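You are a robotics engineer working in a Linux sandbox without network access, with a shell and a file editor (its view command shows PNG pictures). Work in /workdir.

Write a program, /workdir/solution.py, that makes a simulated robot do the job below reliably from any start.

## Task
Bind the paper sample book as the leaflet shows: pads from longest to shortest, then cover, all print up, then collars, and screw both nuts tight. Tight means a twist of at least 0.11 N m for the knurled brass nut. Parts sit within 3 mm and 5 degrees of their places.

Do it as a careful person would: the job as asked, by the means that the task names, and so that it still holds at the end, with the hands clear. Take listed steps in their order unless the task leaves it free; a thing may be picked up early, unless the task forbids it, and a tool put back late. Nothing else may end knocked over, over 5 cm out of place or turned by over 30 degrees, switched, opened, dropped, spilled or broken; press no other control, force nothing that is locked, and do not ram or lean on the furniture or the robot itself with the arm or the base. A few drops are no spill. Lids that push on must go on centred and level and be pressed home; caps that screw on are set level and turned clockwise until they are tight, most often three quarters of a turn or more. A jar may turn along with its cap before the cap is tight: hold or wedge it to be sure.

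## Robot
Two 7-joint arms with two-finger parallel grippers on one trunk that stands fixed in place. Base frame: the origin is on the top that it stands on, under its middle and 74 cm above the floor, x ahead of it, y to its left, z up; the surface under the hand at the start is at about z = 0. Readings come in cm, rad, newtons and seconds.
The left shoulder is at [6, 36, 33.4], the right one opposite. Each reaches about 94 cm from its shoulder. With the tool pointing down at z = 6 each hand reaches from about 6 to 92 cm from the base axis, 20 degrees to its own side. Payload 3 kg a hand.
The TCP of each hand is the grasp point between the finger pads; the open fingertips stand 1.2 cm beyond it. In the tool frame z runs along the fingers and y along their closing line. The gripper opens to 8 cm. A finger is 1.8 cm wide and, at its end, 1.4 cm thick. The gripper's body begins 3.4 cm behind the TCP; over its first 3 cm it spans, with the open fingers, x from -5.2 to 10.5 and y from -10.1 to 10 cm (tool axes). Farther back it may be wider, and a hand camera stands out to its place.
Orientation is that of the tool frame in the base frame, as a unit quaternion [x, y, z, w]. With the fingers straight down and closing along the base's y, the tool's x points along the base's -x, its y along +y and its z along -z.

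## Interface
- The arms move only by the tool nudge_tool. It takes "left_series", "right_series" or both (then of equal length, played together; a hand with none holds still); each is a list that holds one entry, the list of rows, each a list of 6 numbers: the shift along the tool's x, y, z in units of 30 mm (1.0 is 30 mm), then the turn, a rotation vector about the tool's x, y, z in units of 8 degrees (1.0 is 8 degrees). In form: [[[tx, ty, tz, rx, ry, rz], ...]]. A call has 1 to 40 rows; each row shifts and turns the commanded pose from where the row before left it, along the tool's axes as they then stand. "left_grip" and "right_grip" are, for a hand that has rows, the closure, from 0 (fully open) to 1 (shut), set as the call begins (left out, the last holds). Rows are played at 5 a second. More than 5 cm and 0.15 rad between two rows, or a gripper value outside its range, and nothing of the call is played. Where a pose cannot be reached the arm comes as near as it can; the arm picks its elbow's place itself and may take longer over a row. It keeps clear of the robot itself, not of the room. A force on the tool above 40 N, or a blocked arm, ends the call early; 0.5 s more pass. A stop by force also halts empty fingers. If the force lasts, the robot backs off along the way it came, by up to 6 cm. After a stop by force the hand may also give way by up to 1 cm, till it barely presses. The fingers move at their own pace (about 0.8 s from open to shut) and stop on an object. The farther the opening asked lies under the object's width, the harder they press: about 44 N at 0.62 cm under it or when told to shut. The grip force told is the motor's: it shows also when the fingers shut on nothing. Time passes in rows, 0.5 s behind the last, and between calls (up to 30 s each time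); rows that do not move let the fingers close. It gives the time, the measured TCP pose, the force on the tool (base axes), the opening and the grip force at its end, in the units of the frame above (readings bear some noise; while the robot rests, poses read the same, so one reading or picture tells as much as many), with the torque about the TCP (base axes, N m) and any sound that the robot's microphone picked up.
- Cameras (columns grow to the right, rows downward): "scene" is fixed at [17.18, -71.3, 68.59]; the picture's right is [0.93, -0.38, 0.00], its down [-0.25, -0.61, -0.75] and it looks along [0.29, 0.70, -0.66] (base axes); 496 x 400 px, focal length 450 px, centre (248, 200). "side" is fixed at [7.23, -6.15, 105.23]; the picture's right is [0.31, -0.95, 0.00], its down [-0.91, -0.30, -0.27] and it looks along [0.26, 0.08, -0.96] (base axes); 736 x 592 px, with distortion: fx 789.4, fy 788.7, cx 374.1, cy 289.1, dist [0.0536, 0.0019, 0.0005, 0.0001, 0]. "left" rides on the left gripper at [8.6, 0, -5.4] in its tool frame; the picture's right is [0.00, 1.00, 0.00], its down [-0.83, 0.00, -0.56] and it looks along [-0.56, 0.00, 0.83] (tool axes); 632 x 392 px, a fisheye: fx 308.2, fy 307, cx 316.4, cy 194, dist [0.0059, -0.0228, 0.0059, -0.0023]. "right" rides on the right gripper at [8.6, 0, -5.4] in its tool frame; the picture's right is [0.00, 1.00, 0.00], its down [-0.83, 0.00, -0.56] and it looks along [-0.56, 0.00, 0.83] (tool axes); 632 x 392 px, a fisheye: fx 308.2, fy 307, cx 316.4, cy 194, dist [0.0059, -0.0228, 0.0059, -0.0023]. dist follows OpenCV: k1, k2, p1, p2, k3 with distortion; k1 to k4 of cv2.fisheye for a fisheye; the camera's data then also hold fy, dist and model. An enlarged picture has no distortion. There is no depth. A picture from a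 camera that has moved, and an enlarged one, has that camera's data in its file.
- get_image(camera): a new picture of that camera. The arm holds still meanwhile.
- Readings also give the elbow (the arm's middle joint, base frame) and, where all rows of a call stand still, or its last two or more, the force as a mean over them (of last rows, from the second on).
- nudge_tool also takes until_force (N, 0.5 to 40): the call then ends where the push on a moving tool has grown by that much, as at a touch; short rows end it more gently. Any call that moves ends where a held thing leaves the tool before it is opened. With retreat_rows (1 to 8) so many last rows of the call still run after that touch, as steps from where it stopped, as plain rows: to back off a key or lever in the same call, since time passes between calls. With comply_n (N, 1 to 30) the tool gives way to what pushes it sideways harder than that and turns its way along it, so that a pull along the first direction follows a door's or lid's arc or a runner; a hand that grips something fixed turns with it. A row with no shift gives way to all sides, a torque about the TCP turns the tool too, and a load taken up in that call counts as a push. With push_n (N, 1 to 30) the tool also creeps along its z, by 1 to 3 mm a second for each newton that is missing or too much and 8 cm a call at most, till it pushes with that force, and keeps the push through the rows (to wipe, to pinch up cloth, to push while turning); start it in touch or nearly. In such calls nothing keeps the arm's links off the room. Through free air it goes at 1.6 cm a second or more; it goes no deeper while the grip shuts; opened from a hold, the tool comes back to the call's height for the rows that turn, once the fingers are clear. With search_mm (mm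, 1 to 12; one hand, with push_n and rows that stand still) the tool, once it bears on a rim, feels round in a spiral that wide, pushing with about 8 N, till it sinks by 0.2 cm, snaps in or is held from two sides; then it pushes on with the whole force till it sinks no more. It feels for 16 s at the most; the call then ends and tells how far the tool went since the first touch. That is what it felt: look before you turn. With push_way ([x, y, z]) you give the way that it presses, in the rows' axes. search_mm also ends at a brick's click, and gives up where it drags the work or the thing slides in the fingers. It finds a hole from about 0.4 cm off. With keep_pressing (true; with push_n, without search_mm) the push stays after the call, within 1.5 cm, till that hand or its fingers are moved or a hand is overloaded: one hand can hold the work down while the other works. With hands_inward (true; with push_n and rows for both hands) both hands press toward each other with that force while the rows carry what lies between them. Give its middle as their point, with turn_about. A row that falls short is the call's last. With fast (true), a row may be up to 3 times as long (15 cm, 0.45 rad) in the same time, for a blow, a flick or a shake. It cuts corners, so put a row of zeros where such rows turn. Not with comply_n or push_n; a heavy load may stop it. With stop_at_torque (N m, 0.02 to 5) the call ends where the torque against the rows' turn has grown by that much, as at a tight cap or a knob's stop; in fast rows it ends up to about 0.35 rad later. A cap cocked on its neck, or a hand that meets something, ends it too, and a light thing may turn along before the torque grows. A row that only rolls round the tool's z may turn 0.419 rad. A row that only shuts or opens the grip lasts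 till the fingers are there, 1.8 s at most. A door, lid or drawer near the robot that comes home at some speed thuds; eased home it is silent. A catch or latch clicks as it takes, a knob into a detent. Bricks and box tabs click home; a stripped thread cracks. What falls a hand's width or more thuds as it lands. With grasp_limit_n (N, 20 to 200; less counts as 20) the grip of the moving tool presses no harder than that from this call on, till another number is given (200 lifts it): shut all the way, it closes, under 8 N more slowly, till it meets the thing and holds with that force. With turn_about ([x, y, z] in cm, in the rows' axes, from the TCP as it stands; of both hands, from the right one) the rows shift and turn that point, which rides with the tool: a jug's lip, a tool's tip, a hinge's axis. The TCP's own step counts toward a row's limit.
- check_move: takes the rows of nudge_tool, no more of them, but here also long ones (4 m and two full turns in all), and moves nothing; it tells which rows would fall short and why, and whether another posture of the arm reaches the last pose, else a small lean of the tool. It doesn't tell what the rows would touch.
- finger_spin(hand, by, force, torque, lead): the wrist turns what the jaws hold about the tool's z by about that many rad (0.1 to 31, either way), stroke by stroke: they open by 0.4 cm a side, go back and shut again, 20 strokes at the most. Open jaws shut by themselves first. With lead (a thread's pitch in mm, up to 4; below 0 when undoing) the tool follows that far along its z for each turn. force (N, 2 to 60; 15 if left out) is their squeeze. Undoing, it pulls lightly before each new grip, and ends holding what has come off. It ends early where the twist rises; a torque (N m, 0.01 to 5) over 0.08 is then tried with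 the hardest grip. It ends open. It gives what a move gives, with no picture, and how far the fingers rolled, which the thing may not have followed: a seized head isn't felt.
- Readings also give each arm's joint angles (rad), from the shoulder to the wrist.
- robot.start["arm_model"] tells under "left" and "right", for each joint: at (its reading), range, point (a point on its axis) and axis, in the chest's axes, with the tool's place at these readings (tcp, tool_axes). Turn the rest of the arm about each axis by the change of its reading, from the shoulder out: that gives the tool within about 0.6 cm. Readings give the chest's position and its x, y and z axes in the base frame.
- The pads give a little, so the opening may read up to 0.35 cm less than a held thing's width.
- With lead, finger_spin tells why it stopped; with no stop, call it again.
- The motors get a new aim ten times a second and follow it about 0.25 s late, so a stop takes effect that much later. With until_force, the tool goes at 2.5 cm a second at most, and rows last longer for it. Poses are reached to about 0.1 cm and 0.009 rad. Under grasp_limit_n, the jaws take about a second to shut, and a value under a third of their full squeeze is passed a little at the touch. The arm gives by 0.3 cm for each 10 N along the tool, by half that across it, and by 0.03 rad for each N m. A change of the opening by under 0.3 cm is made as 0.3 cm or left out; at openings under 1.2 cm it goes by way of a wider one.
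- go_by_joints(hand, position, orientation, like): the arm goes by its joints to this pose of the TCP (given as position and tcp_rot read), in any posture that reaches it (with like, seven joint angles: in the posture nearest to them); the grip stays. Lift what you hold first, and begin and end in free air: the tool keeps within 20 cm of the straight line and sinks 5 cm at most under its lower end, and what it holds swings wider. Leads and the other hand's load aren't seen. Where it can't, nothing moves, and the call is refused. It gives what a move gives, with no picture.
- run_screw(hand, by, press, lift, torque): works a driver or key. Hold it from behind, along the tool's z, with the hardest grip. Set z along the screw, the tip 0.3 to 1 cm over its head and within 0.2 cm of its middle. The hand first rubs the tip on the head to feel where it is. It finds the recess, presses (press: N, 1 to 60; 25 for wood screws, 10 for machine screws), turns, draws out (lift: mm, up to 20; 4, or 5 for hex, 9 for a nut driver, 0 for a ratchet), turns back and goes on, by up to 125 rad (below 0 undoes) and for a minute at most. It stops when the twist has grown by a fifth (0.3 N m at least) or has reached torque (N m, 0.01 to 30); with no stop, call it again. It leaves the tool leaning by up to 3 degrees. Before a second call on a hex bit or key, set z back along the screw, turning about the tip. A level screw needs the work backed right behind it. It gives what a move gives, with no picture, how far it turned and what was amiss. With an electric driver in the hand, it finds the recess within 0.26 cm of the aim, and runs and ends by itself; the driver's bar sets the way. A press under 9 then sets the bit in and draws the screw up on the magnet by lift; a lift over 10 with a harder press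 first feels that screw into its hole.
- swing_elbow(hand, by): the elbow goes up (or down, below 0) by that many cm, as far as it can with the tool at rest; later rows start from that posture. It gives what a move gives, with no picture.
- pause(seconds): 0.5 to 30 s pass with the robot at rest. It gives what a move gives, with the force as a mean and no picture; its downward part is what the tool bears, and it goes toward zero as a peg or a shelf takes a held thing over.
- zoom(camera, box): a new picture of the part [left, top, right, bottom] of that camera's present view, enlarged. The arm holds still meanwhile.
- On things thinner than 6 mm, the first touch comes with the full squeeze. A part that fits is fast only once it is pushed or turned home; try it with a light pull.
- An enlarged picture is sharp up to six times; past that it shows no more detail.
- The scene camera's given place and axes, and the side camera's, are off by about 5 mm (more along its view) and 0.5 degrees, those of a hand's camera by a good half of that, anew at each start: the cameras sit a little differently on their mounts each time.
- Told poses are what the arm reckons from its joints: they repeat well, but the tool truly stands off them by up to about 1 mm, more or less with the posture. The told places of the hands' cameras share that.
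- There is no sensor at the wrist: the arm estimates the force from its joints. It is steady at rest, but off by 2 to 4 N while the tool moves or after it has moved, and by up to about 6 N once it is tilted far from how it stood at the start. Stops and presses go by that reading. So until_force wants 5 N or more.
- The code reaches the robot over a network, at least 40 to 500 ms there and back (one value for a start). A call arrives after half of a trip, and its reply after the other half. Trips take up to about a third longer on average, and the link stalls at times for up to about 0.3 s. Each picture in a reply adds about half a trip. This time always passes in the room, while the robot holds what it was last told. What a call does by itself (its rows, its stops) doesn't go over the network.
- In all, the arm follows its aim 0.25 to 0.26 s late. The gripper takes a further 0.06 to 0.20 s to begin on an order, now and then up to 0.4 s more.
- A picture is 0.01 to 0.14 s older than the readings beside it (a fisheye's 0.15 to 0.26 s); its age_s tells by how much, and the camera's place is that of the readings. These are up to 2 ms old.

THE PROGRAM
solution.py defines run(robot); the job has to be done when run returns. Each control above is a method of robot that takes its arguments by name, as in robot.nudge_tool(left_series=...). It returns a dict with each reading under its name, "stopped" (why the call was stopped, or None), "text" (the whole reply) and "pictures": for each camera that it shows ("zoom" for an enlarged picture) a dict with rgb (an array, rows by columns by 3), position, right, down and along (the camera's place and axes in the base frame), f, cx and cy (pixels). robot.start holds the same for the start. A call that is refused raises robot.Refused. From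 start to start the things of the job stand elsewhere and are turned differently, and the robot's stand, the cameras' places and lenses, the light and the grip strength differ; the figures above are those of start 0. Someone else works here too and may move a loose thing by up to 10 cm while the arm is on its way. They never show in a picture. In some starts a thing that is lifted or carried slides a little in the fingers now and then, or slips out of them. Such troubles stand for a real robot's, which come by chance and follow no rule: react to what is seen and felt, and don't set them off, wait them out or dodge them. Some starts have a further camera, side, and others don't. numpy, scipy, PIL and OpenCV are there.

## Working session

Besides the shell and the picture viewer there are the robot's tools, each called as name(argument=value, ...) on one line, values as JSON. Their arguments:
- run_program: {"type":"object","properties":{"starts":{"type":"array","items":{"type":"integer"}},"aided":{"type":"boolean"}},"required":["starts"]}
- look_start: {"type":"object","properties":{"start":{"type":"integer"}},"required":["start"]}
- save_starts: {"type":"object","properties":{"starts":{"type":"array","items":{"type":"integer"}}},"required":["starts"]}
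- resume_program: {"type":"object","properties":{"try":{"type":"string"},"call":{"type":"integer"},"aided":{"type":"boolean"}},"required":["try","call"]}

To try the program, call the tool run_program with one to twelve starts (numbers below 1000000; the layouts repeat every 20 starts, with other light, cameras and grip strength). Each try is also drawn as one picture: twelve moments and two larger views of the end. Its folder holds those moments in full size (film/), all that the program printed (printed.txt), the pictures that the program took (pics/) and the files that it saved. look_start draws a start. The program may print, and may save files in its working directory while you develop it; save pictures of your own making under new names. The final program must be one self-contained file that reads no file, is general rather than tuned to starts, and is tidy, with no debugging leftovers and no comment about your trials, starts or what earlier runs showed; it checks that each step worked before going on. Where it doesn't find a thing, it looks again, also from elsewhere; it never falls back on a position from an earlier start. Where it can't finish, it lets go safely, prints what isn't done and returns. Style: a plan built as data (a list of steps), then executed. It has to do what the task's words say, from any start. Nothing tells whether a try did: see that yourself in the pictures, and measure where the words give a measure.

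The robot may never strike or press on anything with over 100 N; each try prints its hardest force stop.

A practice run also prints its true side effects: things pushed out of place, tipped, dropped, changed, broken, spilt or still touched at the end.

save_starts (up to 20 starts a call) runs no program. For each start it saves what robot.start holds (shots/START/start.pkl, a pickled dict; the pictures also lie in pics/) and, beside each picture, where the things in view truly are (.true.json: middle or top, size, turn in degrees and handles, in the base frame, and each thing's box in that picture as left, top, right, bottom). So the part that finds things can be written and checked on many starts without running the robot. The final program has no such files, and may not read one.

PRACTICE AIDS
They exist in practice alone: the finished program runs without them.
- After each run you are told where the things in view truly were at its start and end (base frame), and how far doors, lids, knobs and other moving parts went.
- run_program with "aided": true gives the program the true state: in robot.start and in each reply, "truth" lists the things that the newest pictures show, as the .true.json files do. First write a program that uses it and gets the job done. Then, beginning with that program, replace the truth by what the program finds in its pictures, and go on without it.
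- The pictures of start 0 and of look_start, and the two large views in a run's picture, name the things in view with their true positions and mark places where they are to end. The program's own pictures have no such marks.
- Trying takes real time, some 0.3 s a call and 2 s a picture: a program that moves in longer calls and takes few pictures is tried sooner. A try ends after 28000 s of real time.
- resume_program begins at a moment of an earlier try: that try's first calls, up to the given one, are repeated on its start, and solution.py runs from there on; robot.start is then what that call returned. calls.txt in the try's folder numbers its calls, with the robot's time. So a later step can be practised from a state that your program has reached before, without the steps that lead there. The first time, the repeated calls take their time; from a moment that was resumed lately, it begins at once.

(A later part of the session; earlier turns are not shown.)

```bash
cd /workdir && cat src/a_geometry.py src/b_shapes.py src/c_things.py
```

```text
"""Bind the paper sample book: stack pads and cover on the posts, add the collars, screw the nuts tight.

All lengths are in cm. Everything is located with the hand cameras, by fitting edge models of
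the known parts to the pictures. The left hand assembles; the right hand steadies the book and
fetches what the left cannot reach.
"""
import itertools
from collections import namedtuple
from functools import cached_property

import cv2
import numpy as np
from scipy.spatial.transform import Rotation

X, Y, Z = np.eye(3)


# ---------------------------------------------------------------------------------- geometry

def turn(axis, degrees):
    return Rotation.from_rotvec(np.radians(degrees) * np.asarray(axis, float)).as_matrix()


def rotvec(R):
    return Rotation.from_matrix(R).as_rotvec()


def unit(v):
    return v / np.maximum(np.linalg.norm(v, axis=-1, keepdims=True), 1e-9)


def angle_between(a, b):
    return np.degrees(np.arccos(np.clip(unit(a) @ unit(b), -1, 1)))


def heading(v):
    return np.degrees(np.arctan2(v[1], v[0]))


def wrap(degrees, middle=0.0):
    return (degrees - middle + 180) % 360 - 180 + middle


def aligning(a, b):
    """The smallest rotation that turns direction a into direction b."""
    return turn(unit(np.cross(a, b) + 1e-7 * Y), angle_between(a, b))


def pointing_down(yaw, pitch=0.0):
    """Tool axes. At yaw 0 the camera is toward -x; pitch leans the wrist away from the camera."""
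    return turn(Z, yaw) @ np.diag([-1.0, 1.0, -1.0]) @ turn(Y, pitch)


def box_corners(half):
    return np.array(list(itertools.product((-1, 1), repeat=3))) * half


class Pose:
    def __init__(self, p=(0, 0, 0), R=np.eye(3)):
        self.p, self.R = np.array(p, float), np.array(R, float)

    def __matmul__(self, other):
        if isinstance(other, Pose):
            return Pose(self @ other.p, self.R @ other.R)
        return np.asarray(other, float) @ self.R.T + self.p

    @property
    def inverse(self):
        return Pose(-self.R.T @ self.p, self.R.T)

    @property
    def yaw(self):
        return heading(self.R[:, 0])

    @property
    def tilt(self):
        return angle_between(self.R[:, 2], Z)

    def shifted(self, by):
        return Pose(self.p + by, self.R)

    def at_height(self, z):
        return Pose([self.p[0], self.p[1], z], self.R)

    def turned(self, R, about):
        return Pose(about + R @ (self.p - about), R @ self.R)


def level(p, yaw):
    return Pose(p, turn(Z, yaw))


# ------------------------------------------------------------------------------------ shapes
# A shape lists, in its own frame, points on the edges that an eye may see, with their directions.

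def segment(a, b, spacing):
    a, b = np.array(a, float), np.array(b, float)
    n = max(1, round(np.linalg.norm(b - a) / spacing))
    points = a + (b - a) * ((np.arange(n) + 0.5) / n)[:, None]
    return np.hstack([points, np.tile(unit(b - a), (n, 1))])


def rectangle(centre, half, spacing):
    corners = centre + np.array([(1, 1, 0), (-1, 1, 0), (-1, -1, 0), (1, -1, 0), (1, 1, 0)]) * half
    return np.vstack([segment(a, b, spacing) for a, b in zip(corners, corners[1:])])


def circle(centre, radius, n):
    t = (np.arange(n) + 0.5) * 2 * np.pi / n
    c, s, o = np.cos(t), np.sin(t), np.zeros(n)
    return np.column_stack([centre[0] + radius * c, centre[1] + radius * s, centre[2] + o, -s, c, o])


class Shape:
    def visible_edges(self, eye):
        edges = self.edges(eye)
        steps = np.geomspace(0.05, 2.0, 16)[:, None, None]
        sight = edges[:, :3] + steps * unit(eye - edges[:, :3])
        return edges[~self.contains(sight).any(axis=0)]


class Slab(Shape):
    """A box about its middle, long along x, with through holes and with ribs (x, y, half sizes, height) on its top."""

    def __init__(self, length, width, thickness, holes=(), ribs=()):
        self.half = np.array([length, width, thickness]) / 2
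        self.holes = np.array(holes, float).reshape(-1, 2)
        self.ribs = [(np.array([x, y, (thickness + c) / 2]), np.array([a, b, c / 2])) for x, y, a, b, c in ribs]
        spacing = max(0.3, (length + width) / 80)
        parts = [rectangle(side * self.half * Z, self.half, spacing) for side in (1, -1)]
        parts += [circle((*hole, side * self.half[2]), HOLE_RADIUS, 20) for side in (1, -1) for hole in self.holes]
        parts += [rectangle(middle + half * Z, half, spacing) for middle, half in self.ribs]
        self.outline = np.vstack(parts)

    def edges(self, eye):
        return self.outline

    def contains(self, points):
        inside = (np.abs(points) < self.half - 0.008).all(axis=-1)
        for hole in self.holes:
            inside &= np.linalg.norm(points[..., :2] - hole, axis=-1) > HOLE_RADIUS + 0.008
        return inside


class Holes(Shape):
    """The upper rims of a sheet's two holes, about the point midway between them."""

    def visible_edges(self, eye):
        return np.vstack([circle((0, y, 0), HOLE_RADIUS, 20) for y in POST_OFFSETS])


class Turned(Shape):
    """A solid of revolution about z, from a rising (z, radius) profile, bored from below."""

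    def __init__(self, profile, bore=0.0, bore_top=-np.inf):
        self.z, self.r = np.array(profile, float).T
        self.bore, self.bore_top = bore, bore_top
        self.half = np.array([self.r.max(), self.r.max(), np.ptp(self.z) / 2])
        rings = list(profile) + [(z, bore) for z in self.z[[0, -1]] if z <= bore_top]
        self.rings = np.vstack([circle((0, 0, z), r, int(12 + 28 * r)) for z, r in rings])

    def edges(self, eye):
        parts = [self.rings]
        for z0, z1, r0, r1 in zip(self.z, self.z[1:], self.r, self.r[1:]):
            if r0 == r1 and np.hypot(*eye[:2]) > r0:
                half_angle = np.arccos(r0 / np.hypot(*eye[:2]))
                for t in np.arctan2(eye[1], eye[0]) + np.array([-half_angle, half_angle]):
                    x, y = r0 * np.cos(t), r0 * np.sin(t)
                    parts.append(segment((x, y, z0), (x, y, z1), 0.12))
        return np.vstack(parts)

    def contains(self, points):
        r, z = np.linalg.norm(points[..., :2], axis=-1), points[..., 2]
        bored = (r < self.bore + 0.008) & (z < self.bore_top + 0.01)
        return (r < np.interp(z, self.z, self.r) - 0.008) & (z > self.z[0]) & (z < self.z[-1]) & ~bored

    def contacts(self, direction):
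        """Where a flat jaw touches it that comes from this direction."""
        along = self.rings[:, :3] @ direction
        return self.rings[along > along.max() - 0.04, :3]


class Group(Shape):
    def __init__(self, *members):
        self.members = members
        self.half = np.max([shape.half + np.abs(offset) for shape, offset in members], axis=0)

    def edges(self, eye):
        return np.vstack([s.edges(eye - o) + np.r_[o, 0, 0, 0] for s, o in self.members])

    def contains(self, points):
        return np.any([s.contains(points - o) for s, o in self.members], axis=0)


# ------------------------------------------------------------------------------------ things
# Sheets have x toward their holes and z out of their print; collars and nuts have z up.
# The book's frame lies midway between the tips of its posts, with x toward that end.

SHEET_WIDTH = 5.6
HOLE_RADIUS = 0.3
HOLE_INSET = 1.2
POST_OFFSETS = (1.8, -1.8)
POST_LENGTH = 6.8
THREAD_LENGTH = 1.25
THREAD_PITCH = 0.08
NUT_SLIP_ON = 0.5
BOARD_TOP = 0.8
RAIL_TOP = 1.6
MAT_TOP = 0.3
TIP_HEIGHT = 7.5
LEAFLET_SLOPE = 63
TOPPLING_LEAN = 35

PADS = [("purple pad", 19.6, (118, 64, 140)), ("blue pad", 18.2, (33, 73, 137)),
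        ("green pad", 16.8, (47, 140, 52)), ("yellow pad", 15.4, (235, 205, 30)),
        ("orange pad", 14.0, (185, 88, 14)), ("red pad", 12.6, (168, 34, 23)),
        ("pink pad", 11.2, (235, 160, 162)), ("white pad", 9.8, (195, 186, 156))]
BLACK, WHITE, GREEN = (58, 53, 42), (195, 186, 160), (42, 67, 45)
WOOD, BRASS, STEEL = (165, 132, 86), (195, 142, 42), (165, 152, 122)

COLLAR = Turned([(-0.4, 0.75), (0.4, 0.75)], bore=0.29, bore_top=0.4)
NUT = Turned([(-0.72, 0.65), (-0.52, 0.65), (-0.42, 0.9), (0.62, 0.9), (0.72, 0.8)], bore=0.275, bore_top=0.3)
MIDDLE_SLOTS = (-4.3, 4.3)
COVER_SLOT = 8.5
PAD_BOARD = Slab(33, 22, BOARD_TOP, ribs=[(0, y, 16.5, 0.4, RAIL_TOP - BOARD_TOP) for y in (-3.2, 3.2)])
COVER_RAILS = [(COVER_SLOT + x, 0, 0.4, 3.5, RAIL_TOP - BOARD_TOP) for x in (-1.6, 1.6)]
COVER_BOARD = Slab(27, 7.5, BOARD_TOP, ribs=COVER_RAILS + [(x, 0, 0.2, 0.2, 0.5) for x in (-11.0, -7.2, -3.4, 0.4)])

Block = namedtuple("Block", "pose half radius")
Block.__doc__ = "An obstacle: a box with rounded corners that reaches down from its top without end."


def post_tip(length):
    return Turned([(-length, 0.245), (-0.1, 0.245), (0.0, 0.15)])


class Thing:
    """Something on the table. `seat` is its place in the book's frame, and it is `bound` once it sits there."""

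    def __init__(self, name, shape, colour, height):
        self.name, self.shape, self.colour, self.height = name, shape, colour, height
        self.half = shape.half
        self.pose = self.seat = None
        self.bound = False
        self.tried_grasps, self.mirages = [], []

    @property
    def is_round(self):
        return isinstance(self.shape, Turned)

    @property
    def mouth(self):
        """Where a post enters from below; for a sheet, the point midway between its holes."""
        return np.array([0 if self.is_round else self.half[0] - HOLE_INSET, 0, -self.half[2]])

    @property
    def corners(self):
        return box_corners(self.half)

    @cached_property
    def grid(self):
        """Points all over its top and its underside."""
        return np.array(list(itertools.product(*[np.linspace(-h, h, int(2.8 * h) + 2) for h in self.half])))

    def doubt(self, pose):
        """Grows with each time that it was sought at this place in vain."""
        return 0.15 * sum(np.linalg.norm(pose.p - p) < self.half[1] + 0.3 for p in self.mirages)

    def lean(self, R):
        """Degrees by which a collar or nut with these axes is off upright."""
        tilt = angle_between(R[:, 2], Z)
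        return min(tilt, 180 - tilt) if self.shape is COLLAR else tilt

    def unrest(self, R):
        """Least if a collar or nut with these axes would come to stand when let go, next least if it lies on its side."""
        return min(self.lean(R), TOPPLING_LEAN + abs(self.lean(R) - 90))

    def depth(self, R):
        """How far a collar or nut with these axes reaches below its middle."""
        return self.half[2] * abs(R[2, 2]) + self.half[0] * np.hypot(*R[:2, 2])

    def blocks(self):
        if self.is_round:
            R = self.pose.R
            along = self.half[0] * abs(R[2, 2]) + self.half[2] * np.hypot(*R[:2, 2])
            half = np.array([along, self.half[0], self.depth(R)])
            return [Block(level(self.pose.p, heading(R[:, 2])), half, half[:2].min() * abs(R[2, 2]) ** 8)]
        return [Block(self.pose @ Pose(middle), half, 0.0) for middle, half in [((0, 0, 0), self.half), *self.shape.ribs]]


def sheet(name, length, thickness, colour):
    holes = [(length / 2 - HOLE_INSET, y) for y in POST_OFFSETS]
    return Thing(name, Slab(length, SHEET_WIDTH, thickness, holes), colour, RAIL_TOP + thickness / 2)


def distances(blocks, points, padding=0.0):
    """How far each point is from the table and the blocks, these widened by the padding; 2 cm at most."""
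    nearest = np.minimum(points[..., 2], 2.0)
    flat = points.reshape(-1, 3)
    middle, spread = (flat.max(axis=0) + flat.min(axis=0)) / 2, np.ptp(flat, axis=0) / 2
    for pose, half, radius in blocks:
        gaps = (middle - pose.p) @ pose.R
        if (np.r_[np.abs(gaps[:2]), gaps[2]] - spread @ np.abs(pose.R) - half > 2 + padding).any():
            continue
        local = (points - pose.p) @ pose.R
        beyond = np.abs(local[..., :2]) - half[:2] + radius
        beside = np.linalg.norm(np.maximum(beyond, 0), axis=-1) + np.minimum(beyond.max(axis=-1), 0) - radius - padding
        above = local[..., 2] - half[2]
        outside = np.hypot(np.maximum(beside, 0), np.maximum(above, 0))
        nearest = np.minimum(nearest, outside + np.minimum(np.maximum(beside, above), 0))
    return nearest


def surface_heights(blocks, places):
    """The height of the topmost surface at each of the places."""
    heights = np.zeros(len(places))
    for pose, half, _ in blocks:
        top, normal = pose @ (half[2] * Z), pose.R[:, 2]
        spots = places + np.outer((top - places) @ normal / normal[2], Z)
        inside = (np.abs((spots - top) @ pose.R[:, :2]) < half[:2]).all(axis=1)
        heights = np.maximum(heights, spots[:, 2] * inside)
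    return heights
```

```bash
cd /workdir && cat src/d_vision.py src/e_hands.py
```

```text
# ------------------------------------------------------------------------------------ vision

Match = namedtuple("Match", "pose score")

FIXED = 1e-3
LOOSE = (1, 1, 1, 12, 12, 6)
ROUGHLY = (0.3, 0.3, 0.3, 12, 12, 12)
LEVEL = (1, 1, 1, FIXED, FIXED, 4)
LYING_FLAT = (1, 1, FIXED, FIXED, FIXED, 4)


class View:
    """A picture with its camera. `free` marks the pixels that the hand itself does not cover."""

    def __init__(self, rgb, camera, focal, centre, dist=None):
        self.rgb, self.camera, self.focal, self.centre, self.dist = rgb, camera, focal, centre, dist
        self.free = np.ones(rgb.shape[:2], np.uint8)

    def project(self, points):
        d = (np.asarray(points, float) - self.camera.p) @ self.camera.R
        if self.dist is None:
            return self.centre + self.focal * d[..., :2] / np.maximum(d[..., 2:], 0.05)
        theta = np.arctan2(np.linalg.norm(d[..., :2], axis=-1, keepdims=True), d[..., 2:])
        theta = np.minimum(theta, 1.4)
        bent = theta * (1 + sum(k * theta ** (2 * i + 2) for i, k in enumerate(self.dist)))
        return self.centre + self.focal * bent * unit(d[..., :2])

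    def scale_at(self, point):
        """Pixels per cm."""
        across = self.project(point + 0.1 * self.camera.R[:, :2].T) - self.project(point)
        return 10 * np.linalg.norm(across, axis=1).min()

    def point_at(self, pixel, z):
        ray = self.camera.R @ np.append((pixel - self.centre) / self.focal, 1)
        return self.camera.p + ray * (z - self.camera.p[2]) / ray[2]

    @staticmethod
    def sample(image, pixels):
        if len(pixels) == 0:
            return np.zeros(0)
        grid = np.asarray(pixels, np.float32).reshape(len(pixels), -1, 2)
        values = cv2.remap(image, grid[..., 0], grid[..., 1], cv2.INTER_LINEAR)
        return values.reshape(np.shape(pixels)[:-1] + image.shape[2:])

    def sees(self, points):
        return self.sample(self.free, self.project(points)) > 0

    def cover(self, corners):
        """Mark what lies within the outline of these points as hidden."""
        outline = cv2.convexHull(np.clip(self.project(corners), -4000, 4000).astype(np.int32))
        cv2.fillConvexPoly(self.free, outline, 0)

    def without(self, outlines):
        view = View(self.rgb, self.camera, self.focal, self.centre, self.dist)
        view.free = self.free.copy()
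        for corners in outlines:
            view.cover(corners)
        return view

    def from_above(self, middle, size, scale):
        """The same sight as a camera that looks straight down would have it, at so many pixels per cm."""
        camera = Pose(self.camera.p, np.diag([1.0, -1.0, -1.0]))
        width, height = (np.array(size) * scale).astype(int)
        centre = np.array([width, height]) / 2 - scale * ((middle - camera.p) @ camera.R)[:2]
        u, v = np.meshgrid(np.arange(width) - width / 2, np.arange(height) - height / 2)
        pixels = self.project(middle + (u[..., None] * X - v[..., None] * Y) / scale)
        blur = 0.4 * self.scale_at(middle) / scale
        rgb = cv2.GaussianBlur(self.rgb, (0, 0), blur) if blur > 0.5 else self.rgb
        view = View(self.sample(rgb, pixels), camera, np.full(2, scale * (camera.p[2] - middle[2])), centre)
        view.free = self.sample(self.free, pixels)
        return view

    @cached_property
    def edge_field(self):
        """Squared colour gradient, as a vector at twice its angle so that the sign drops out."""
        image = cv2.GaussianBlur(np.log(self.rgb.astype(np.float32) + 20), (0, 0), 0.9)
        grey = image.mean(axis=2, keepdims=True)
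        image = grey + 1.6 * (image - grey)
        gx, gy = (cv2.Sobel(image, cv2.CV_32F, *d, scale=1 / 8) for d in ((1, 0), (0, 1)))
        field = np.dstack([(gx * gx - gy * gy).sum(axis=2), 2 * (gx * gy).sum(axis=2)])
        return field * cv2.erode(self.free, np.ones((7, 7), np.uint8))[..., None]

    @cached_property
    def faint(self):
        """The gradient of an edge that is just worth noticing."""
        strength = np.sqrt(np.linalg.norm(self.edge_field, axis=2))
        return max(0.012, 2.5 * np.median(strength[strength > 0]))

    @cached_property
    def soft_field(self):
        """The edge field with all clear edges made alike, and a little blurred."""
        field = self.edge_field / (np.linalg.norm(self.edge_field, axis=2, keepdims=True) + self.faint ** 2)
        return cv2.split(cv2.GaussianBlur(field, (0, 0), 1.2))

    @cached_property
    def tints(self):
        return tint(self.rgb)

    def colour_contrast(self, thing, pose):
        """How much more a flat thing's colour shows just inside its outline than just outside; 1 at most."""
        t = np.linspace(-1, 1, 15)
        rim = np.array([(a, b, 0) for side in (-1, 1) for s in t for a, b in ((side, s), (s, side))])
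        shares = []
        for margin in (-0.6, 1.0):
            spots = pose @ (rim * (thing.half + margin))
            alike = likeness(self.sample(self.tints, self.project(spots)), thing.colour)
            shares.append(np.average(alike, weights=self.sees(spots) + 1e-6))
        return shares[0] - 0.5 * shares[1]

    def drawn(self, shape, pose, anywhere=False):
        """The shape's visible edge points, their pixels and their normals in the picture."""
        edges = shape.visible_edges(pose.inverse @ self.camera.p)
        if not anywhere:
            edges = edges[self.sees(pose @ edges[:, :3])]
        points = pose @ edges[:, :3]
        pixels = self.project(points)
        along = unit(self.project(points + 0.02 * edges[:, 3:] @ pose.R.T) - pixels)
        return points, pixels, along[:, ::-1] * [1, -1]

    def nearest_edges(self, pixels, normals, reach):
        """Offsets along the normals to the likeliest edges within reach pixels, and how clear they are."""
        offsets = np.linspace(-reach, reach, 2 * int(reach + 1) + 1)
        field = self.sample(self.edge_field, pixels[:, None] + offsets[:, None] * normals[:, None])
        strength = np.sqrt(np.maximum(0, (field * doubled(normals)[:, None]).sum(axis=2)))
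        before, here, after = strength[:, :-2], strength[:, 1:-1], strength[:, 2:]
        clarity = here ** 2 / (here ** 2 + self.faint ** 2) * ((here >= before) & (here > after))
        best = (clarity * here ** 0.25 * np.exp(-1.5 * (offsets[1:-1] / reach) ** 2)).argmax(axis=1)
        at = np.arange(len(pixels)), best
        vertex = 0.5 * (before[at] - after[at]) / np.minimum(before[at] - 2 * here[at] + after[at], -1e-9)
        return offsets[best + 1] + np.clip(vertex, -0.5, 0.5) * (offsets[1] - offsets[0]), clarity[at]


def doubled(normals):
    return np.column_stack([normals[:, 0] ** 2 - normals[:, 1] ** 2, 2 * normals[:, 0] * normals[:, 1]])


def two_directions(normals):
    """Split edge points into those that run along the outline's main direction and the others."""
    directions = doubled(normals)
    major = directions @ directions.mean(axis=0) > 0
    return [major, ~major] if 0 < major.sum() < len(major) else [major | True] * 2


def tint(rgb):
    """Two axes of hue that hardly change with the light and, counting for little, the brightness."""
    rgb = np.asarray(rgb, np.float32)
    brightness = rgb.max(axis=-1, keepdims=True) + 30
    hue = rgb @ np.array([[0.71, -0.71, 0], [0.41, 0.41, -0.82]], np.float32).T / brightness
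    return np.concatenate([hue, 0.2 * np.log(brightness)], axis=-1)


def likeness(tints, colour):
    return np.exp(-0.5 * ((tints - tint(colour)) ** 2).sum(axis=-1) / 0.1 ** 2)


def fit(views, shape, pose, freedom, reach, axes=np.eye(3)):
    """Move the shape onto the edges in the views.

    freedom: the expected error of the given pose along (cm) and about (degrees) the axes.
    reach: how far (cm) to look for edges at first. The score is the share of edges confirmed.
    """
    stiffness = 1 / np.r_[freedom[:3], np.radians(freedom[3:])] ** 2
    scales = [view.scale_at(pose.p) for view in views]
    moved, score = np.zeros(6), 0.0
    for width in np.repeat(np.geomspace(max(reach, 0.07), 0.07, 4), 3):
        normal, gradient, confirmed = np.diag(stiffness), -stiffness * moved, []
        for view, scale in zip(views, scales):
            points, pixels, normals = view.drawn(shape, pose)
            if len(points) < 12:
                continue
            span = max(width * scale, 2.5)
            offsets, clarity = view.nearest_edges(pixels, normals, span)
            motions = [a for a in axes.T] + [np.cross(a, points - pose.p) for a in axes.T]
            J = np.column_stack([((view.project(points + 1e-3 * m) - pixels) * normals).sum(axis=1) * 1e3
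                                 for m in motions])
            weights = clarity / (1 + (2.5 * offsets / span) ** 2) / (0.5 * span) ** 2
            normal, gradient = normal + J.T @ (weights[:, None] * J), gradient + J.T @ (weights * offsets)
            close = clarity * np.exp(-0.5 * (offsets / max(0.035 * scale, 1.0)) ** 2)
            confirmed.append(0.5 * close.mean() + 0.5 * min(close[group].mean() for group in two_directions(normals)))
        if not confirmed:
            return Match(pose, 0.0)
        step = np.linalg.solve(normal, gradient)
        moved += step
        pose = Pose(pose.p + axes @ step[:3], Rotation.from_rotvec(axes @ step[3:]).as_matrix() @ pose.R)
        score = float(np.mean(confirmed))
    return Match(pose, score)


def holes_shown(view, thing, pose):
    """How clearly the holes of a sheet show where this pose has them."""
    return fit([view], Holes(), pose @ Pose(thing.mouth * (1, 1, -1)), (0.2, 0.2, FIXED, FIXED, FIXED, 2), 0.2).score


def shows_print(view, thing, pose):
    """Whether there is lettering near the end of a sheet that has no holes."""
    zone = itertools.product(np.linspace(0.4, 3, 40) - thing.half[0], np.linspace(-2, 2, 40), thing.half[2:])
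    strength = np.linalg.norm(view.sample(view.edge_field, view.project(pose @ list(zone))), axis=1)
    return np.sqrt(np.percentile(strength, 95)) > 2.5 * view.faint


def sweep(view, shape, pose, colour=None):
    """Slide the shape, at the height and turn of the pose, over a view from above; gives a score for each pixel.

    Edges of both directions have to be there, so that a mere straight line scores low.
    """
    _, pixels, normals = view.drawn(shape, pose, anywhere=True)
    offsets = np.round(pixels - view.project(pose.p)).astype(int)
    half = np.abs(offsets).max() + 5
    directions, agreement = doubled(normals), []
    for group in two_directions(normals):
        kernel = np.zeros((2 * half + 1, 2 * half + 1, 2), np.float32)
        np.add.at(kernel, (offsets[group, 1] + half, offsets[group, 0] + half), directions[group] / group.sum())
        agreement.append(sum(correlate(*pair) for pair in zip(view.soft_field, cv2.split(kernel))))
    score = 0.65 * np.minimum(*agreement) + 0.35 * np.maximum(*agreement)
    if colour is not None:
        body = np.zeros(kernel.shape[:2], np.float32)
        cv2.fillConvexPoly(body, cv2.convexHull((offsets + half).astype(np.int32)), 1)
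        ring = cv2.dilate(body, np.ones((11, 11))) - body
        score += 0.35 * correlate(likeness(view.tints, colour) * view.free, body / body.sum() - 0.5 * ring / ring.sum())
    return score


def correlate(image, kernel):
    return cv2.filter2D(image, -1, kernel, borderType=cv2.BORDER_CONSTANT)


def peak(view, score, pose):
    v, u = np.unravel_index(score.argmax(), score.shape)
    return Match(Pose(view.point_at(np.array([u, v]), pose.p[2]), pose.R), float(score[v, u]))


def search(view, shape, poses, colour, count, apart):
    """The likeliest places of the shape in a view from above; the poses give its heights and turns."""
    scores = np.array([sweep(view, shape, pose, colour) for pose in poses])
    score, index = scores.max(axis=0), scores.argmax(axis=0)
    found = []
    for _ in range(count):
        v, u = np.unravel_index(score.argmax(), score.shape)
        found.append(peak(view, score, poses[index[v, u]]))
        cv2.circle(score, (int(u), int(v)), int(apart * view.scale_at(poses[0].p)), -9, -1)
    return found


def likeliest(view, shape, poses, colour=None, bonus=0.0):
    """Each of the poses, slid to where it suits a view from above best; the best first."""
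    matches = [peak(view, sweep(view, shape, pose, colour) + bonus, pose) for pose in poses]
    return sorted(matches, key=lambda match: -match.score)


def best_of(matches):
    return max(matches, key=lambda match: match.score)


def identify(views, shape, poses, freedom, play, good, axes=np.eye(3)):
    """Fit the shape from the first pose. Unless that turns out good, try all poses, each slid by up to `play` cm."""
    best = fit(views, shape, poses[0], freedom, 0.25, axes)
    if best.score >= good:
        return best
    size = 2 * (np.linalg.norm(shape.half) + play) + 1
    patch = views[0].from_above(poses[0].p, (size, size), np.clip(200 / size, 9, 26))
    near = np.zeros(patch.free.shape, np.float32)
    cv2.circle(near, (len(near) // 2,) * 2, int(play * len(near) / size), 1, -1)
    starts = likeliest(patch, shape, poses, bonus=near)[:8]
    return best_of([best] + [fit(views, shape, start.pose, freedom, 0.25, axes) for start in starts])


# ------------------------------------------------------------------------------------- hands

FINGER_REACH = 1.28
FINGER_HALF_WIDTH = 0.9
FULL_OPENING = 8.0


class Setback(Exception):
    """Something did not go as meant; the step begins again with a fresh look."""


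def lofted(first, second, spacing):
    """Points on the faces of the solid between two sections, each given as (z, x from, x to, y from, y to)."""
    counts = (np.maximum(np.abs(np.diff(first[1:])), np.abs(np.diff(second[1:])))[::2] / spacing).astype(int) + 2
    levels = np.linspace(first, second, int(abs(second[0] - first[0]) / (2 * spacing)) + 2)
    return np.array([(x, y, z) for k, (z, x0, x1, y0, y1) in enumerate(levels)
                     for i, x in enumerate(np.linspace(x0, x1, counts[0]))
                     for j, y in enumerate(np.linspace(y0, y1, counts[1]))
                     if k == 0 or i in (0, counts[0] - 1) or j in (0, counts[1] - 1)])


FINGER_PAD = lofted((FINGER_REACH, -0.9, 0.9, 0, 1.4), (-0.7, -0.9, 0.9, 0, 1.5), 0.4)
FINGER_LINK = lofted((-0.7, -0.9, 0.9, 0.3, 1.5), (-3.4, -1, 1, 1.5, 3.1), 0.8)
HAND_BODY = np.vstack([lofted((-3.0, -2.4, 2.4, -10.4, 10.4), (-8, -2.6, 2.6, -10.4, 10.4), 1.3),
                       lofted((-4.2, -5.6, -2, -2, 2), (-8.7, -5.6, -2, -2, 2), 1.2),
                       lofted((-4.8, 9.2, 10.4, -2.4, 2.4), (-6.1, 6.8, 11, -2.4, 2.4), 1.0),
                       lofted((-9, -5, 5, -5, 5), (-24, -6, 6, -6, 6), 3.5)])


def finger_parts(opening):
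    return [(part + opening / 2 * Y) * [1, side, 1] for part in (FINGER_PAD, FINGER_LINK) for side in (1, -1)]


def finger_drop(pitch):
    """How far the fingers' lowest corner lies under the TCP."""
    return FINGER_REACH * np.cos(np.radians(pitch)) + FINGER_HALF_WIDTH * abs(np.sin(np.radians(pitch)))


def sameness(a, b):
    """1 for two tool poses that are alike; falls off as they have the fingers and the wrist in other places."""
    marks = np.array([(0, 2, 1), (0, -2, 1), (0, 0, -2)])
    return max(np.exp(-np.square(a @ marks - b @ (marks * (1, side, 1))).sum(axis=1).max() / 2) for side in (1, -1))


class Link:
    """The robot, with its latest readings."""

    def __init__(self, robot):
        self.robot, self.reading = robot, robot.start

    def call(self, control, **arguments):
        try:
            reply = getattr(self.robot, control)(**arguments)
        except self.robot.Refused as refusal:
            raise Setback(f"{control} was refused: {refusal}") from refusal
        if "left_position" in reply:
            self.reading = reply
        return reply


class Hand:
    """One arm with its gripper and camera. `aim` follows the commanded pose, `hold` is the load's pose in the tool."""

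    def __init__(self, link, side, shoulder, middle_yaw):
        self.link, self.side, self.shoulder, self.middle_yaw = link, side, np.array(shoulder), middle_yaw
        self.aim = self.pose
        self.lens = link.reading["pictures"][side]
        axes = np.column_stack([self.lens["right"], self.lens["down"], self.lens["along"]])
        self.mount = self.pose.inverse @ Pose(self.lens["position"], Rotation.from_matrix(axes).as_matrix())
        self.calibrated = False
        self.load = self.hold = self.taken_at = self.posture = None

    def read(self, name):
        return self.link.reading[f"{self.side}_{name}"]

    @property
    def pose(self):
        return Pose(self.read("position"), Rotation.from_quat(self.read("tcp_rot")).as_matrix())

    @property
    def opening(self):
        return self.read("opening")

    def yaw_of(self, pose):
        """The tool's yaw, counted the way round that the wrist can go."""
        return wrap(heading(pose.R[:, 1]) - 90, self.middle_yaw)

    def strain(self, pose):
        """Grows as the wrist comes so near the shoulder that the arm can hardly fold enough."""
        return max(0, 31 - np.linalg.norm((pose @ (-20 * Z))[:2] - self.shoulder)) / 3

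    def path(self, waypoints, step, swing=7.0):
        poses = []
        for a, b in zip([self.aim, *waypoints], waypoints):
            spin = self.yaw_of(b) - self.yaw_of(a)
            lean = rotvec(turn(Z, -spin) @ b.R @ a.R.T)
            n = int(max(np.linalg.norm(b.p - a.p) / step, np.hypot(spin, np.degrees(np.linalg.norm(lean))) / swing)) + 1
            poses += [Pose(a.p + t * (b.p - a.p), turn(Z, t * spin) @ Rotation.from_rotvec(t * lean).as_matrix() @ a.R)
                      for t in np.arange(1, n + 1) / n]
        return poses

    def rows(self, poses):
        """Rows through the poses, and where they end; the rounding of each row is made up for in the next."""
        rows, at = [], self.aim
        for pose in poses:
            step = at.inverse @ pose
            shift, spin = np.round(step.p, 2), np.round(rotvec(step.R), 3)
            rows.append([float(v) for v in (*shift / 3, *np.degrees(spin) / 8)])
            at = at @ Pose(shift, Rotation.from_rotvec(spin).as_matrix())
        return rows, at

    def reaches(self, *waypoints):
        rows, _ = self.rows(self.path(waypoints, 60, 50))
        return "fall short" not in self.link.call("check_move", **{f"{self.side}_series": [rows]})["text"]

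    def play(self, poses, opening=None, **options):
        """Go through the poses. False if a stop that the options ask for ended the move."""
        if opening is not None:
            options[f"{self.side}_grip"] = float(1 - opening / FULL_OPENING)
        for first in range(0, len(poses), 40):
            rows, end = self.rows(poses[first:first + 40])
            stopped = self.link.call("nudge_tool", **{f"{self.side}_series": [rows]}, **options)["stopped"]
            astray = np.linalg.norm(self.pose.p - end.p) > 0.8 or np.linalg.norm(rotvec(self.pose.R @ end.R.T)) > 0.06
            self.aim = self.pose if stopped or astray else end
            if self.load and (self.opening < 0.35 or "left the tool" in (stopped or "")):
                self.lose_load()
            if (stopped or astray) and ("until_force" in options or "stop_at_torque" in options):
                return False
            if stopped or astray:
                raise Setback(f"the {self.side} hand did not get through: {stopped or 'it fell short'}")
        return True

    def lose_load(self):
        thing, last_seen, self.load = self.load, self.pose @ self.hold, None
        thing.pose = level(last_seen.p, last_seen.yaw).at_height(thing.height)
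        raise Setback(f"the {thing.name} slipped out of the fingers")

    def move(self, *waypoints, step=3.0, **options):
        return self.play(self.path(waypoints, step), **options)

    def feel(self, goal, step=0.12, force=6.5):
        """Go slowly toward the goal until something is in the way; gives how far short of it the tool is."""
        for _ in range(3):
            start = self.aim
            if self.move(goal, step=step, until_force=force):
                return 0.0
            if np.linalg.norm(self.aim.p - start.p) < 0.15:
                break
        return float(np.linalg.norm(self.aim.p - goal.p))

    def settle(self, goal, point=(0, 0, 0), tolerance=0.05):
        """Go to the goal and trim the aim until this point of the tool is where it should be."""
        self.move(goal, goal, step=1.5)
        for gain in (0.7, 0.5, 0.4, 0.3, 0.3, 0.3):
            error = goal @ point - self.pose @ point
            if np.hypot(*error[:2]) < tolerance and abs(error[2]) < 0.12:
                break
            trimmed = self.aim.shifted(gain * error)
            self.move(trimmed, trimmed)

    def roll(self, degrees, opening):
        """Set the fingers, then turn about the tool's axis; clockwise from above if it points down."""
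        angles = np.linspace(0, degrees, int(abs(degrees) / 21) + 2)
        self.play([self.aim @ Pose(R=turn(Z, angle)) for angle in angles], opening, grasp_limit_n=200)

    def open(self, opening):
        self.load = None
        self.move(self.aim, opening=opening)

    def close(self, force):
        self.move(self.aim, opening=0.0, grasp_limit_n=force)

    def keep_posture(self):
        """Called at one and the same pose each time: undoes any drift of the elbow since the first call."""
        joints = np.array(self.read("joint angles"))
        if self.posture is None:
            self.posture = joints
        elif np.abs(joints - self.posture).max() > 0.2:
            self.link.call("go_by_joints", hand=self.side, position=self.aim.p.tolist(), like=self.posture.tolist(),
                           orientation=Rotation.from_matrix(self.aim.R).as_quat().tolist())
            self.aim = self.pose

    def view_of(self, picture, pose, opening):
        focal = np.array([picture["f"], picture.get("fy", picture["f"])])
        centre = np.array([picture["cx"], picture["cy"]]) - 0.5
        view = View(picture["rgb"], pose @ self.mount, focal, centre, picture.get("dist"))
        for part in finger_parts(opening):
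            view.cover(pose @ part)
        return view

    def lens_at(self, pose, opening):
        """The camera's geometry with the tool at this pose, for planning."""
        return self.view_of(self.lens, pose, opening)

    def look(self, points=None):
        """The camera's whole picture, or an enlarged one of the part that holds the points."""
        if points is None:
            picture = self.link.call("get_image", camera=self.side)["pictures"][self.side]
        else:
            picture = self.link.call("zoom", camera=self.side, box=self.box_around(points))["pictures"]["zoom"]
        view = self.view_of(picture, self.pose, self.opening)
        view.free[view.rgb.max(axis=2) < 5] = 0
        return view

    def box_around(self, points):
        pixels = self.lens_at(self.pose, self.opening).project(points)
        size = np.array(self.lens["rgb"].shape[1::-1])
        middle = np.clip((pixels.min(axis=0) + pixels.max(axis=0)) / 2, 12, size - 12)
        half = np.minimum(np.maximum(np.ptp(pixels, axis=0) / 2 + 8, 45), np.minimum(middle, size - middle))
        return [int(v) for v in (*middle - half, *middle + half)]
```

```bash
cd /workdir && cat src/z_debug.py
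```

```text
# ======================= development appendix =======================
import os, pickle, sys, time, traceback
_CFG = dict(probe=False, resume=None, stop=None, pics=True, skip=(), limit=7200)
#CFG#
_LOG = open('log.txt', 'w'); _T0 = time.time(); _S = dict(calls=0, pic=0, binder=None)
os.makedirs('dbg', exist_ok=True)
def _f(v, n=2): return '[' + ' '.join(('%.*f' % (n, x)) for x in np.ravel(v)) + ']'
def _log(*a): print(*a, file=_LOG, flush=True)
def _who(skip=2):
    f = sys._getframe(skip); names = []
    while f and len(names) < 3:
        n = f.f_code.co_name
        if not n.startswith(('_', '<')) and n not in ('call', 'drive', 'play', 'move', 'best_of', 'carry_out', 'run'): names.append(n)
        f = f.f_back
    return '<'.join(names)
_call0 = Link.call
def _call(self, control, **a):
    if time.time() - _S.get('t1', time.time()) > _CFG['limit']: raise _Stop
    try: r = _call0(self, control, **a)
    except Setback as e:
        _log('  REFUSED', control, str(e)[:300]); raise
    _S['calls'] += 1
    if control == 'check_move':
        if 'fall short' in r['text']: _log('  chk-no', _who(), r['text'][22:110].replace('\n', ' '))
    elif control in ('zoom', 'get_image'):
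        if 'truth' in r: _S['truth'] = r['truth']
    else:
        h = a.get('hand') or ('left' if 'left_series' in a else 'right')
        R = Rotation.from_quat(r[h + '_tcp_rot']).as_matrix()
        _log('  #%d %s %s t%.1f r%.0f %s y%.0f p%.0f o%.2f/%.0f F%s M%s' % (_S['calls'], h[0], _who(), r['clock'], time.time() - _S.setdefault('t1', time.time()), _f(r[h + '_position']), wrap(heading(R[:, 1]) - 90), np.degrees(np.arcsin(R[2, 0])),
             r[h + '_opening'], r[h + '_gripper_force'], _f(r[h + '_force'], 0), _f(r[h + '_moment'])), ('STOP ' + r['stopped'][:90]) if r['stopped'] else '', r.get('sound') or '',
             ' | '.join(l for l in r['text'].splitlines() if not l.startswith(('left_', 'right_', 'chest', 'clock')))[:500] if control == 'finger_spin' or 'stop_at_torque' in a else '', _f(r[h + '_joint angles']) if 'travel' in _who() or control == 'go_by_joints' else '')
    return r
Link.call = _call
def _draw(view, shape, pose, text):
    im = view.rgb[..., ::-1].copy()
    for u in view.drawn(shape, pose)[1]: cv2.circle(im, (int(u[0] * 16), int(u[1] * 16)), 14, (255, 0, 255), -1, cv2.LINE_AA, 4)
    cv2.putText(im, text, (3, 16), 0, 0.55, (0, 0, 0), 4); cv2.putText(im, text, (3, 16), 0, 0.55, (255, 255, 255), 1)
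    return im
def _near(pose):
    T = [t for t in _S.get('truth') or [] if 'leaflet' not in t['name']]
    if not T: return ''
    t = min(T, key=lambda t: np.linalg.norm(pose.p - t['centre']))
    return 'vs %s %s y%.0f T%s' % (t['name'][:12], _f(pose.p - t['centre']), t['yaw'], t['tilt'])
def _report(tag, views, shape, m, dt, extra=None):
    _S['pic'] += 1
    _log('  fit%03d %s s%.2f %s y%.1f T%.1f %.1fs' % (_S['pic'], tag, m.score, _f(m.pose.p), m.pose.yaw, m.pose.tilt, dt), _near(m.pose) if not isinstance(shape, Group) else '')
    if _CFG['pics']:
        cv2.imwrite('dbg/%03d_%s.jpg' % (_S['pic'], tag.split('<')[0]), np.hstack([_draw(v, shape, m.pose, '%d %s %.2f' % (_S['pic'], tag[:30], m.score)) for v in views]))
        vs = [dict(rgb=cv2.imencode('.jpg', v.rgb, [1, 96])[1], free=cv2.imencode('.png', v.free)[1], p=v.camera.p, R=v.camera.R, focal=v.focal, centre=v.centre, dist=v.dist) for v in views]
        sd = ('slab', shape.half, shape.holes) if isinstance(shape, Slab) else ('nut' if shape is NUT else 'collar',) if isinstance(shape, Turned) else ('group', [(s.z, s.r, s is NUT, o) for s, o in shape.members])
        pickle.dump(dict(views=vs, shape=sd, pose=(m.pose.p, m.pose.R), score=m.score, extra=extra, truth=_S.get('truth')), open('dbg/%03d.pkl' % _S['pic'], 'wb'))
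_identify0 = identify
def identify(views, shape, poses, freedom, play, good, axes=np.eye(3)):
    t = time.time(); m = _identify0(views, shape, poses, freedom, play, good, axes)
    _report(_who(), views, shape, m, time.time() - t, dict(poses=[(p.p, p.R) for p in poses], freedom=freedom, play=play, good=good, axes=axes)); return m
def _wrap(cls, name, after):
    f0 = getattr(cls, name)
    def _w(self, *a, **k):
        t = time.time(); r = f0(self, *a, **k); after(self, a, r, time.time() - t); return r
    setattr(cls, name, _w)
def _after_survey(b, a, r, dt):
    _S['pic'] += 1; im = b.overview.rgb[..., ::-1].copy(); im = cv2.resize(im, None, fx=2, fy=2)
    for t in b.things:
        if t.pose:
            for u in b.overview.drawn(t.shape, t.pose)[1] * 2 + 0.5: cv2.circle(im, (int(u[0] * 16), int(u[1] * 16)), 12, (255, 0, 255), -1, cv2.LINE_AA, 4)
    cv2.imwrite('dbg/%03d_survey.jpg' % _S['pic'], im)
    _log('  survey%03d %.1fs' % (_S['pic'], dt), ' '.join('%s%s%.0f' % (t.name[0], _f(t.pose.p[:2], 1), t.pose.yaw) for t in b.supports + [b.leaflet]), 'book', _f(b.book.p), '%.1f' % b.book.yaw)
_wrap(Bench, 'survey', _after_survey)
_wrap(Bench, 'refit_boards', lambda b, a, r, dt: _log('  boards', [(_f(t.pose.p[:2]), round(t.pose.yaw, 1)) for t in (*b.pad_boards, b.cover_board)]))
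_wrap(Bench, 'calibrate', lambda b, a, r, dt: _log('  calibrated', a[0].side, _f(a[0].mount.p), _f(b.book.p)))
_wrap(Bench, 'refine', lambda b, a, r, dt: _log('  refined', a[0].name, '%.2f' % r.score, _f(r.pose.p), 'y%.1f T%.1f' % (r.pose.yaw, r.pose.tilt)))
_wrap(Bench, 'sweep_for', lambda b, a, r, dt: _log('  swept %.0fs' % dt, [(p.name, _f(p.pose.p), round(p.pose.tilt)) if p.pose else None for p in a[0]]))
_share0 = share_out
def share_out(parts, sightings, taken):
    r = _share0(parts, sightings, taken); _log('  share', [(p.name, round(m.score, 2), _f(m.pose.p, 1)) for p, m in r.items()]); return r
_wrap(Handler, 'choose_grasp', lambda b, a, r, dt: _log('  grasp %.1fs' % dt, a[0].side, a[1].name, r and ('cost %.2f' % r.cost, _f(r.hold.inverse.p), 'pitch %.0f' % np.degrees(np.arcsin((a[1].pose @ r.hold.inverse).R[2, 0])), _f(r.hold.R[:, 2]), round(r.opening, 2))))
_wrap(Handler, 'check_load', lambda b, a, r, dt: _log('  hold', _f(a[0].hold.p), 'mouth', _f(b.book.inverse @ a[0].pose @ a[0].hold @ a[0].load.mouth)))
_wrap(Binder, 'try_twist', lambda b, a, r, dt: _log('  TWIST %.2f' % r))
_wrap(Binder, 'gap_under_nut', lambda b, a, r, dt: _log('  GAP', a[0], '%.2f' % r, [(_f(t['centre']), t['yaw']) for t in _S.get('truth') or [] if 'nut' in t['name'] or 'back' in t['name']]))
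def _nut_truth(b, tag):
    b.left.look(b.book @ box_corners((1.5, 3, 1)))
    _log('  NUTS', tag, [(_f(t['centre'][::2], 1), t['yaw']) for t in _S.get('truth') or [] if 'nut' in t['name'] or 'back' in t['name']])
_roll0 = Hand.roll
def _roll(self, degrees, opening):
    _roll0(self, degrees, opening)
    if _CFG['probe'] and degrees < 0 and sys._getframe(1).f_code.co_name == 'tighten_nut': _nut_truth(_S['binder'], 'stroke')
Hand.roll = _roll
_wrap(Binder, 'reach_for_nut', lambda b, a, r, dt: _CFG['probe'] and _nut_truth(b, 'reach'))
def _probe(b):
    for i in (0, 1):
        b.hover_over_nut(i, STROKE); b.right.close(20); b.reach_for_nut(i)
        _log('  PROBE', i)
        for k in range(14): b.try_twist()
        _nut_truth(b, 'after14'); b.left.roll(-14 * TRIAL_TURN, NUT_CLEAR)
        for k in range(2):
            b.left.roll(2 * STROKE, NUT_HARD_GRIP); b.left.roll(-2 * STROKE, NUT_CLEAR); _nut_truth(b, 'extra')
        b.right.open(FULL_OPENING); b.leave_nut()
def _plain(o):
    if isinstance(o, Pose): return ('P', o.p, o.R)
    return o
def _unplain(o): return Pose(o[1], o[2]) if isinstance(o, tuple) and o and isinstance(o[0], str) and o[0] == 'P' else o
def _save(b, i):
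    st = dict(index=i, calls=_S['calls'], book=_plain(b.book), things=[(_plain(t.pose), _plain(t.seat), t.bound) for t in b.things],
              hands=[{k: _plain(getattr(h, k)) for k in ('aim', 'lens', 'mount', 'calibrated', 'posture')} for h in (b.left, b.right)])
    pickle.dump(st, open('state%02d.pkl' % i, 'wb'))
_carry0 = Binder.carry_out
class _Stop(Exception): pass
def _carry(self, step):
    i = PLAN.index(step); _S['binder'] = self
    if _S.get('state'):
        st = _S['state']
        if i < st['index']: return True
        _S['state'] = None; _S['calls'] = st['calls']; self.book = _unplain(st['book'])
        for t, (p, s, bd) in zip(self.things, st['things']): t.pose, t.seat, t.bound = _unplain(p), _unplain(s), bd
        for h, d in zip((self.left, self.right), st['hands']):
            for k, v in d.items(): setattr(h, k, _unplain(v))
        if '_experiment' in globals(): _experiment(self); raise _Stop
    if i in _CFG['skip']: return True
    if _CFG['stop'] is not None and i >= _CFG['stop']: raise _Stop
    _save(self, i); _log('== STEP %d %s calls %d clock %.0f real %.0f' % (i, step.title, _S['calls'], self.left.link.reading['clock'], time.time() - _T0))
    if _CFG['probe'] and i == 18 and all(n.bound for n in self.nuts):
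        try: _probe(self)
        except Setback: pass
    return _carry0(self, step)
Binder.carry_out = _carry
_sb0 = Setback.__init__
def _sb(self, *a): _sb0(self, *a); _log('!! SETBACK', *a)
Setback.__init__ = _sb
_run0 = run
def run(robot):
    if _CFG['resume']:
        _S['state'] = pickle.load(open('/workdir/runs/' + _CFG['resume'], 'rb'))
        robot.start['pictures'] = {s: h['lens'] for s, h in zip(('left', 'right'), _S['state']['hands'])}
    try: _run0(robot)
    except _Stop: pass
    except Exception:
        _log(traceback.format_exc()); raise
    import resource; _log('== END real %.0f rss %d MB' % (time.time() - _S.get('t1', _T0), resource.getrusage(0).ru_maxrss / 1024))
```

```bash
cd /workdir && for s in 60 61 67; do echo ==== $s; grep -n -E "STEP|SETBACK" runs/036_start$s/log.txt | tail -9 | cut -c1-160; done; n=$(grep -n SETBACK runs/036_start60/log.txt | head -1 | cut -d: -f1); grep -n "slipped" runs/036_start6*/log.txt
```

```text
==== 60
146:== STEP 4 put on the yellow pad calls 145 clock 215 real 326
188:== STEP 5 put on the orange pad calls 182 clock 264 real 377
219:!! SETBACK the orange pad slipped out of the fingers
230:!! SETBACK the orange pad is not to be seen lying print up
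249:!! SETBACK the orange pad is not to be seen lying print up
259:!! SETBACK the orange pad is not to be seen lying print up
278:!! SETBACK the orange pad is not to be seen lying print up
288:!! SETBACK the orange pad is not to be seen lying print up
289:== STEP 18 take the hands away calls 282 clock 358 real 490
==== 61
102:== STEP 3 put on the green pad calls 113 clock 196 real 303
145:== STEP 4 put on the yellow pad calls 151 clock 254 real 361
176:!! SETBACK the yellow pad slipped out of the fingers
186:!! SETBACK the yellow pad is not to be seen lying print up
195:!! SETBACK the yellow pad is not to be seen lying print up
214:!! SETBACK the yellow pad is not to be seen lying print up
224:!! SETBACK the yellow pad is not to be seen lying print up
233:!! SETBACK the yellow pad is not to be seen lying print up
234:== STEP 18 take the hands away calls 238 clock 372 real 487
==== 67
69:== STEP 2 put on the blue pad calls 92 clock 151 real 265
108:== STEP 3 put on the green pad calls 126 clock 203 real 316
135:!! SETBACK the green pad slipped out of the fingers
142:!! SETBACK the posts are not to be seen
147:!! SETBACK the posts are not to be seen
152:!! SETBACK the posts are not to be seen
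157:!! SETBACK the posts are not to be seen
162:!! SETBACK the posts are not to be seen
163:== STEP 18 take the hands away calls 184 clock 276 real 410
runs/036_start60/log.txt:219:!! SETBACK the orange pad slipped out of the fingers
runs/036_start61/log.txt:176:!! SETBACK the yellow pad slipped out of the fingers
runs/036_start66/log.txt:165:!! SETBACK the yellow pad slipped out of the fingers
runs/036_start67/log.txt:135:!! SETBACK the green pad slipped out of the fingers
runs/036_start68/log.txt:276:!! SETBACK the pink pad slipped out of the fingers
```

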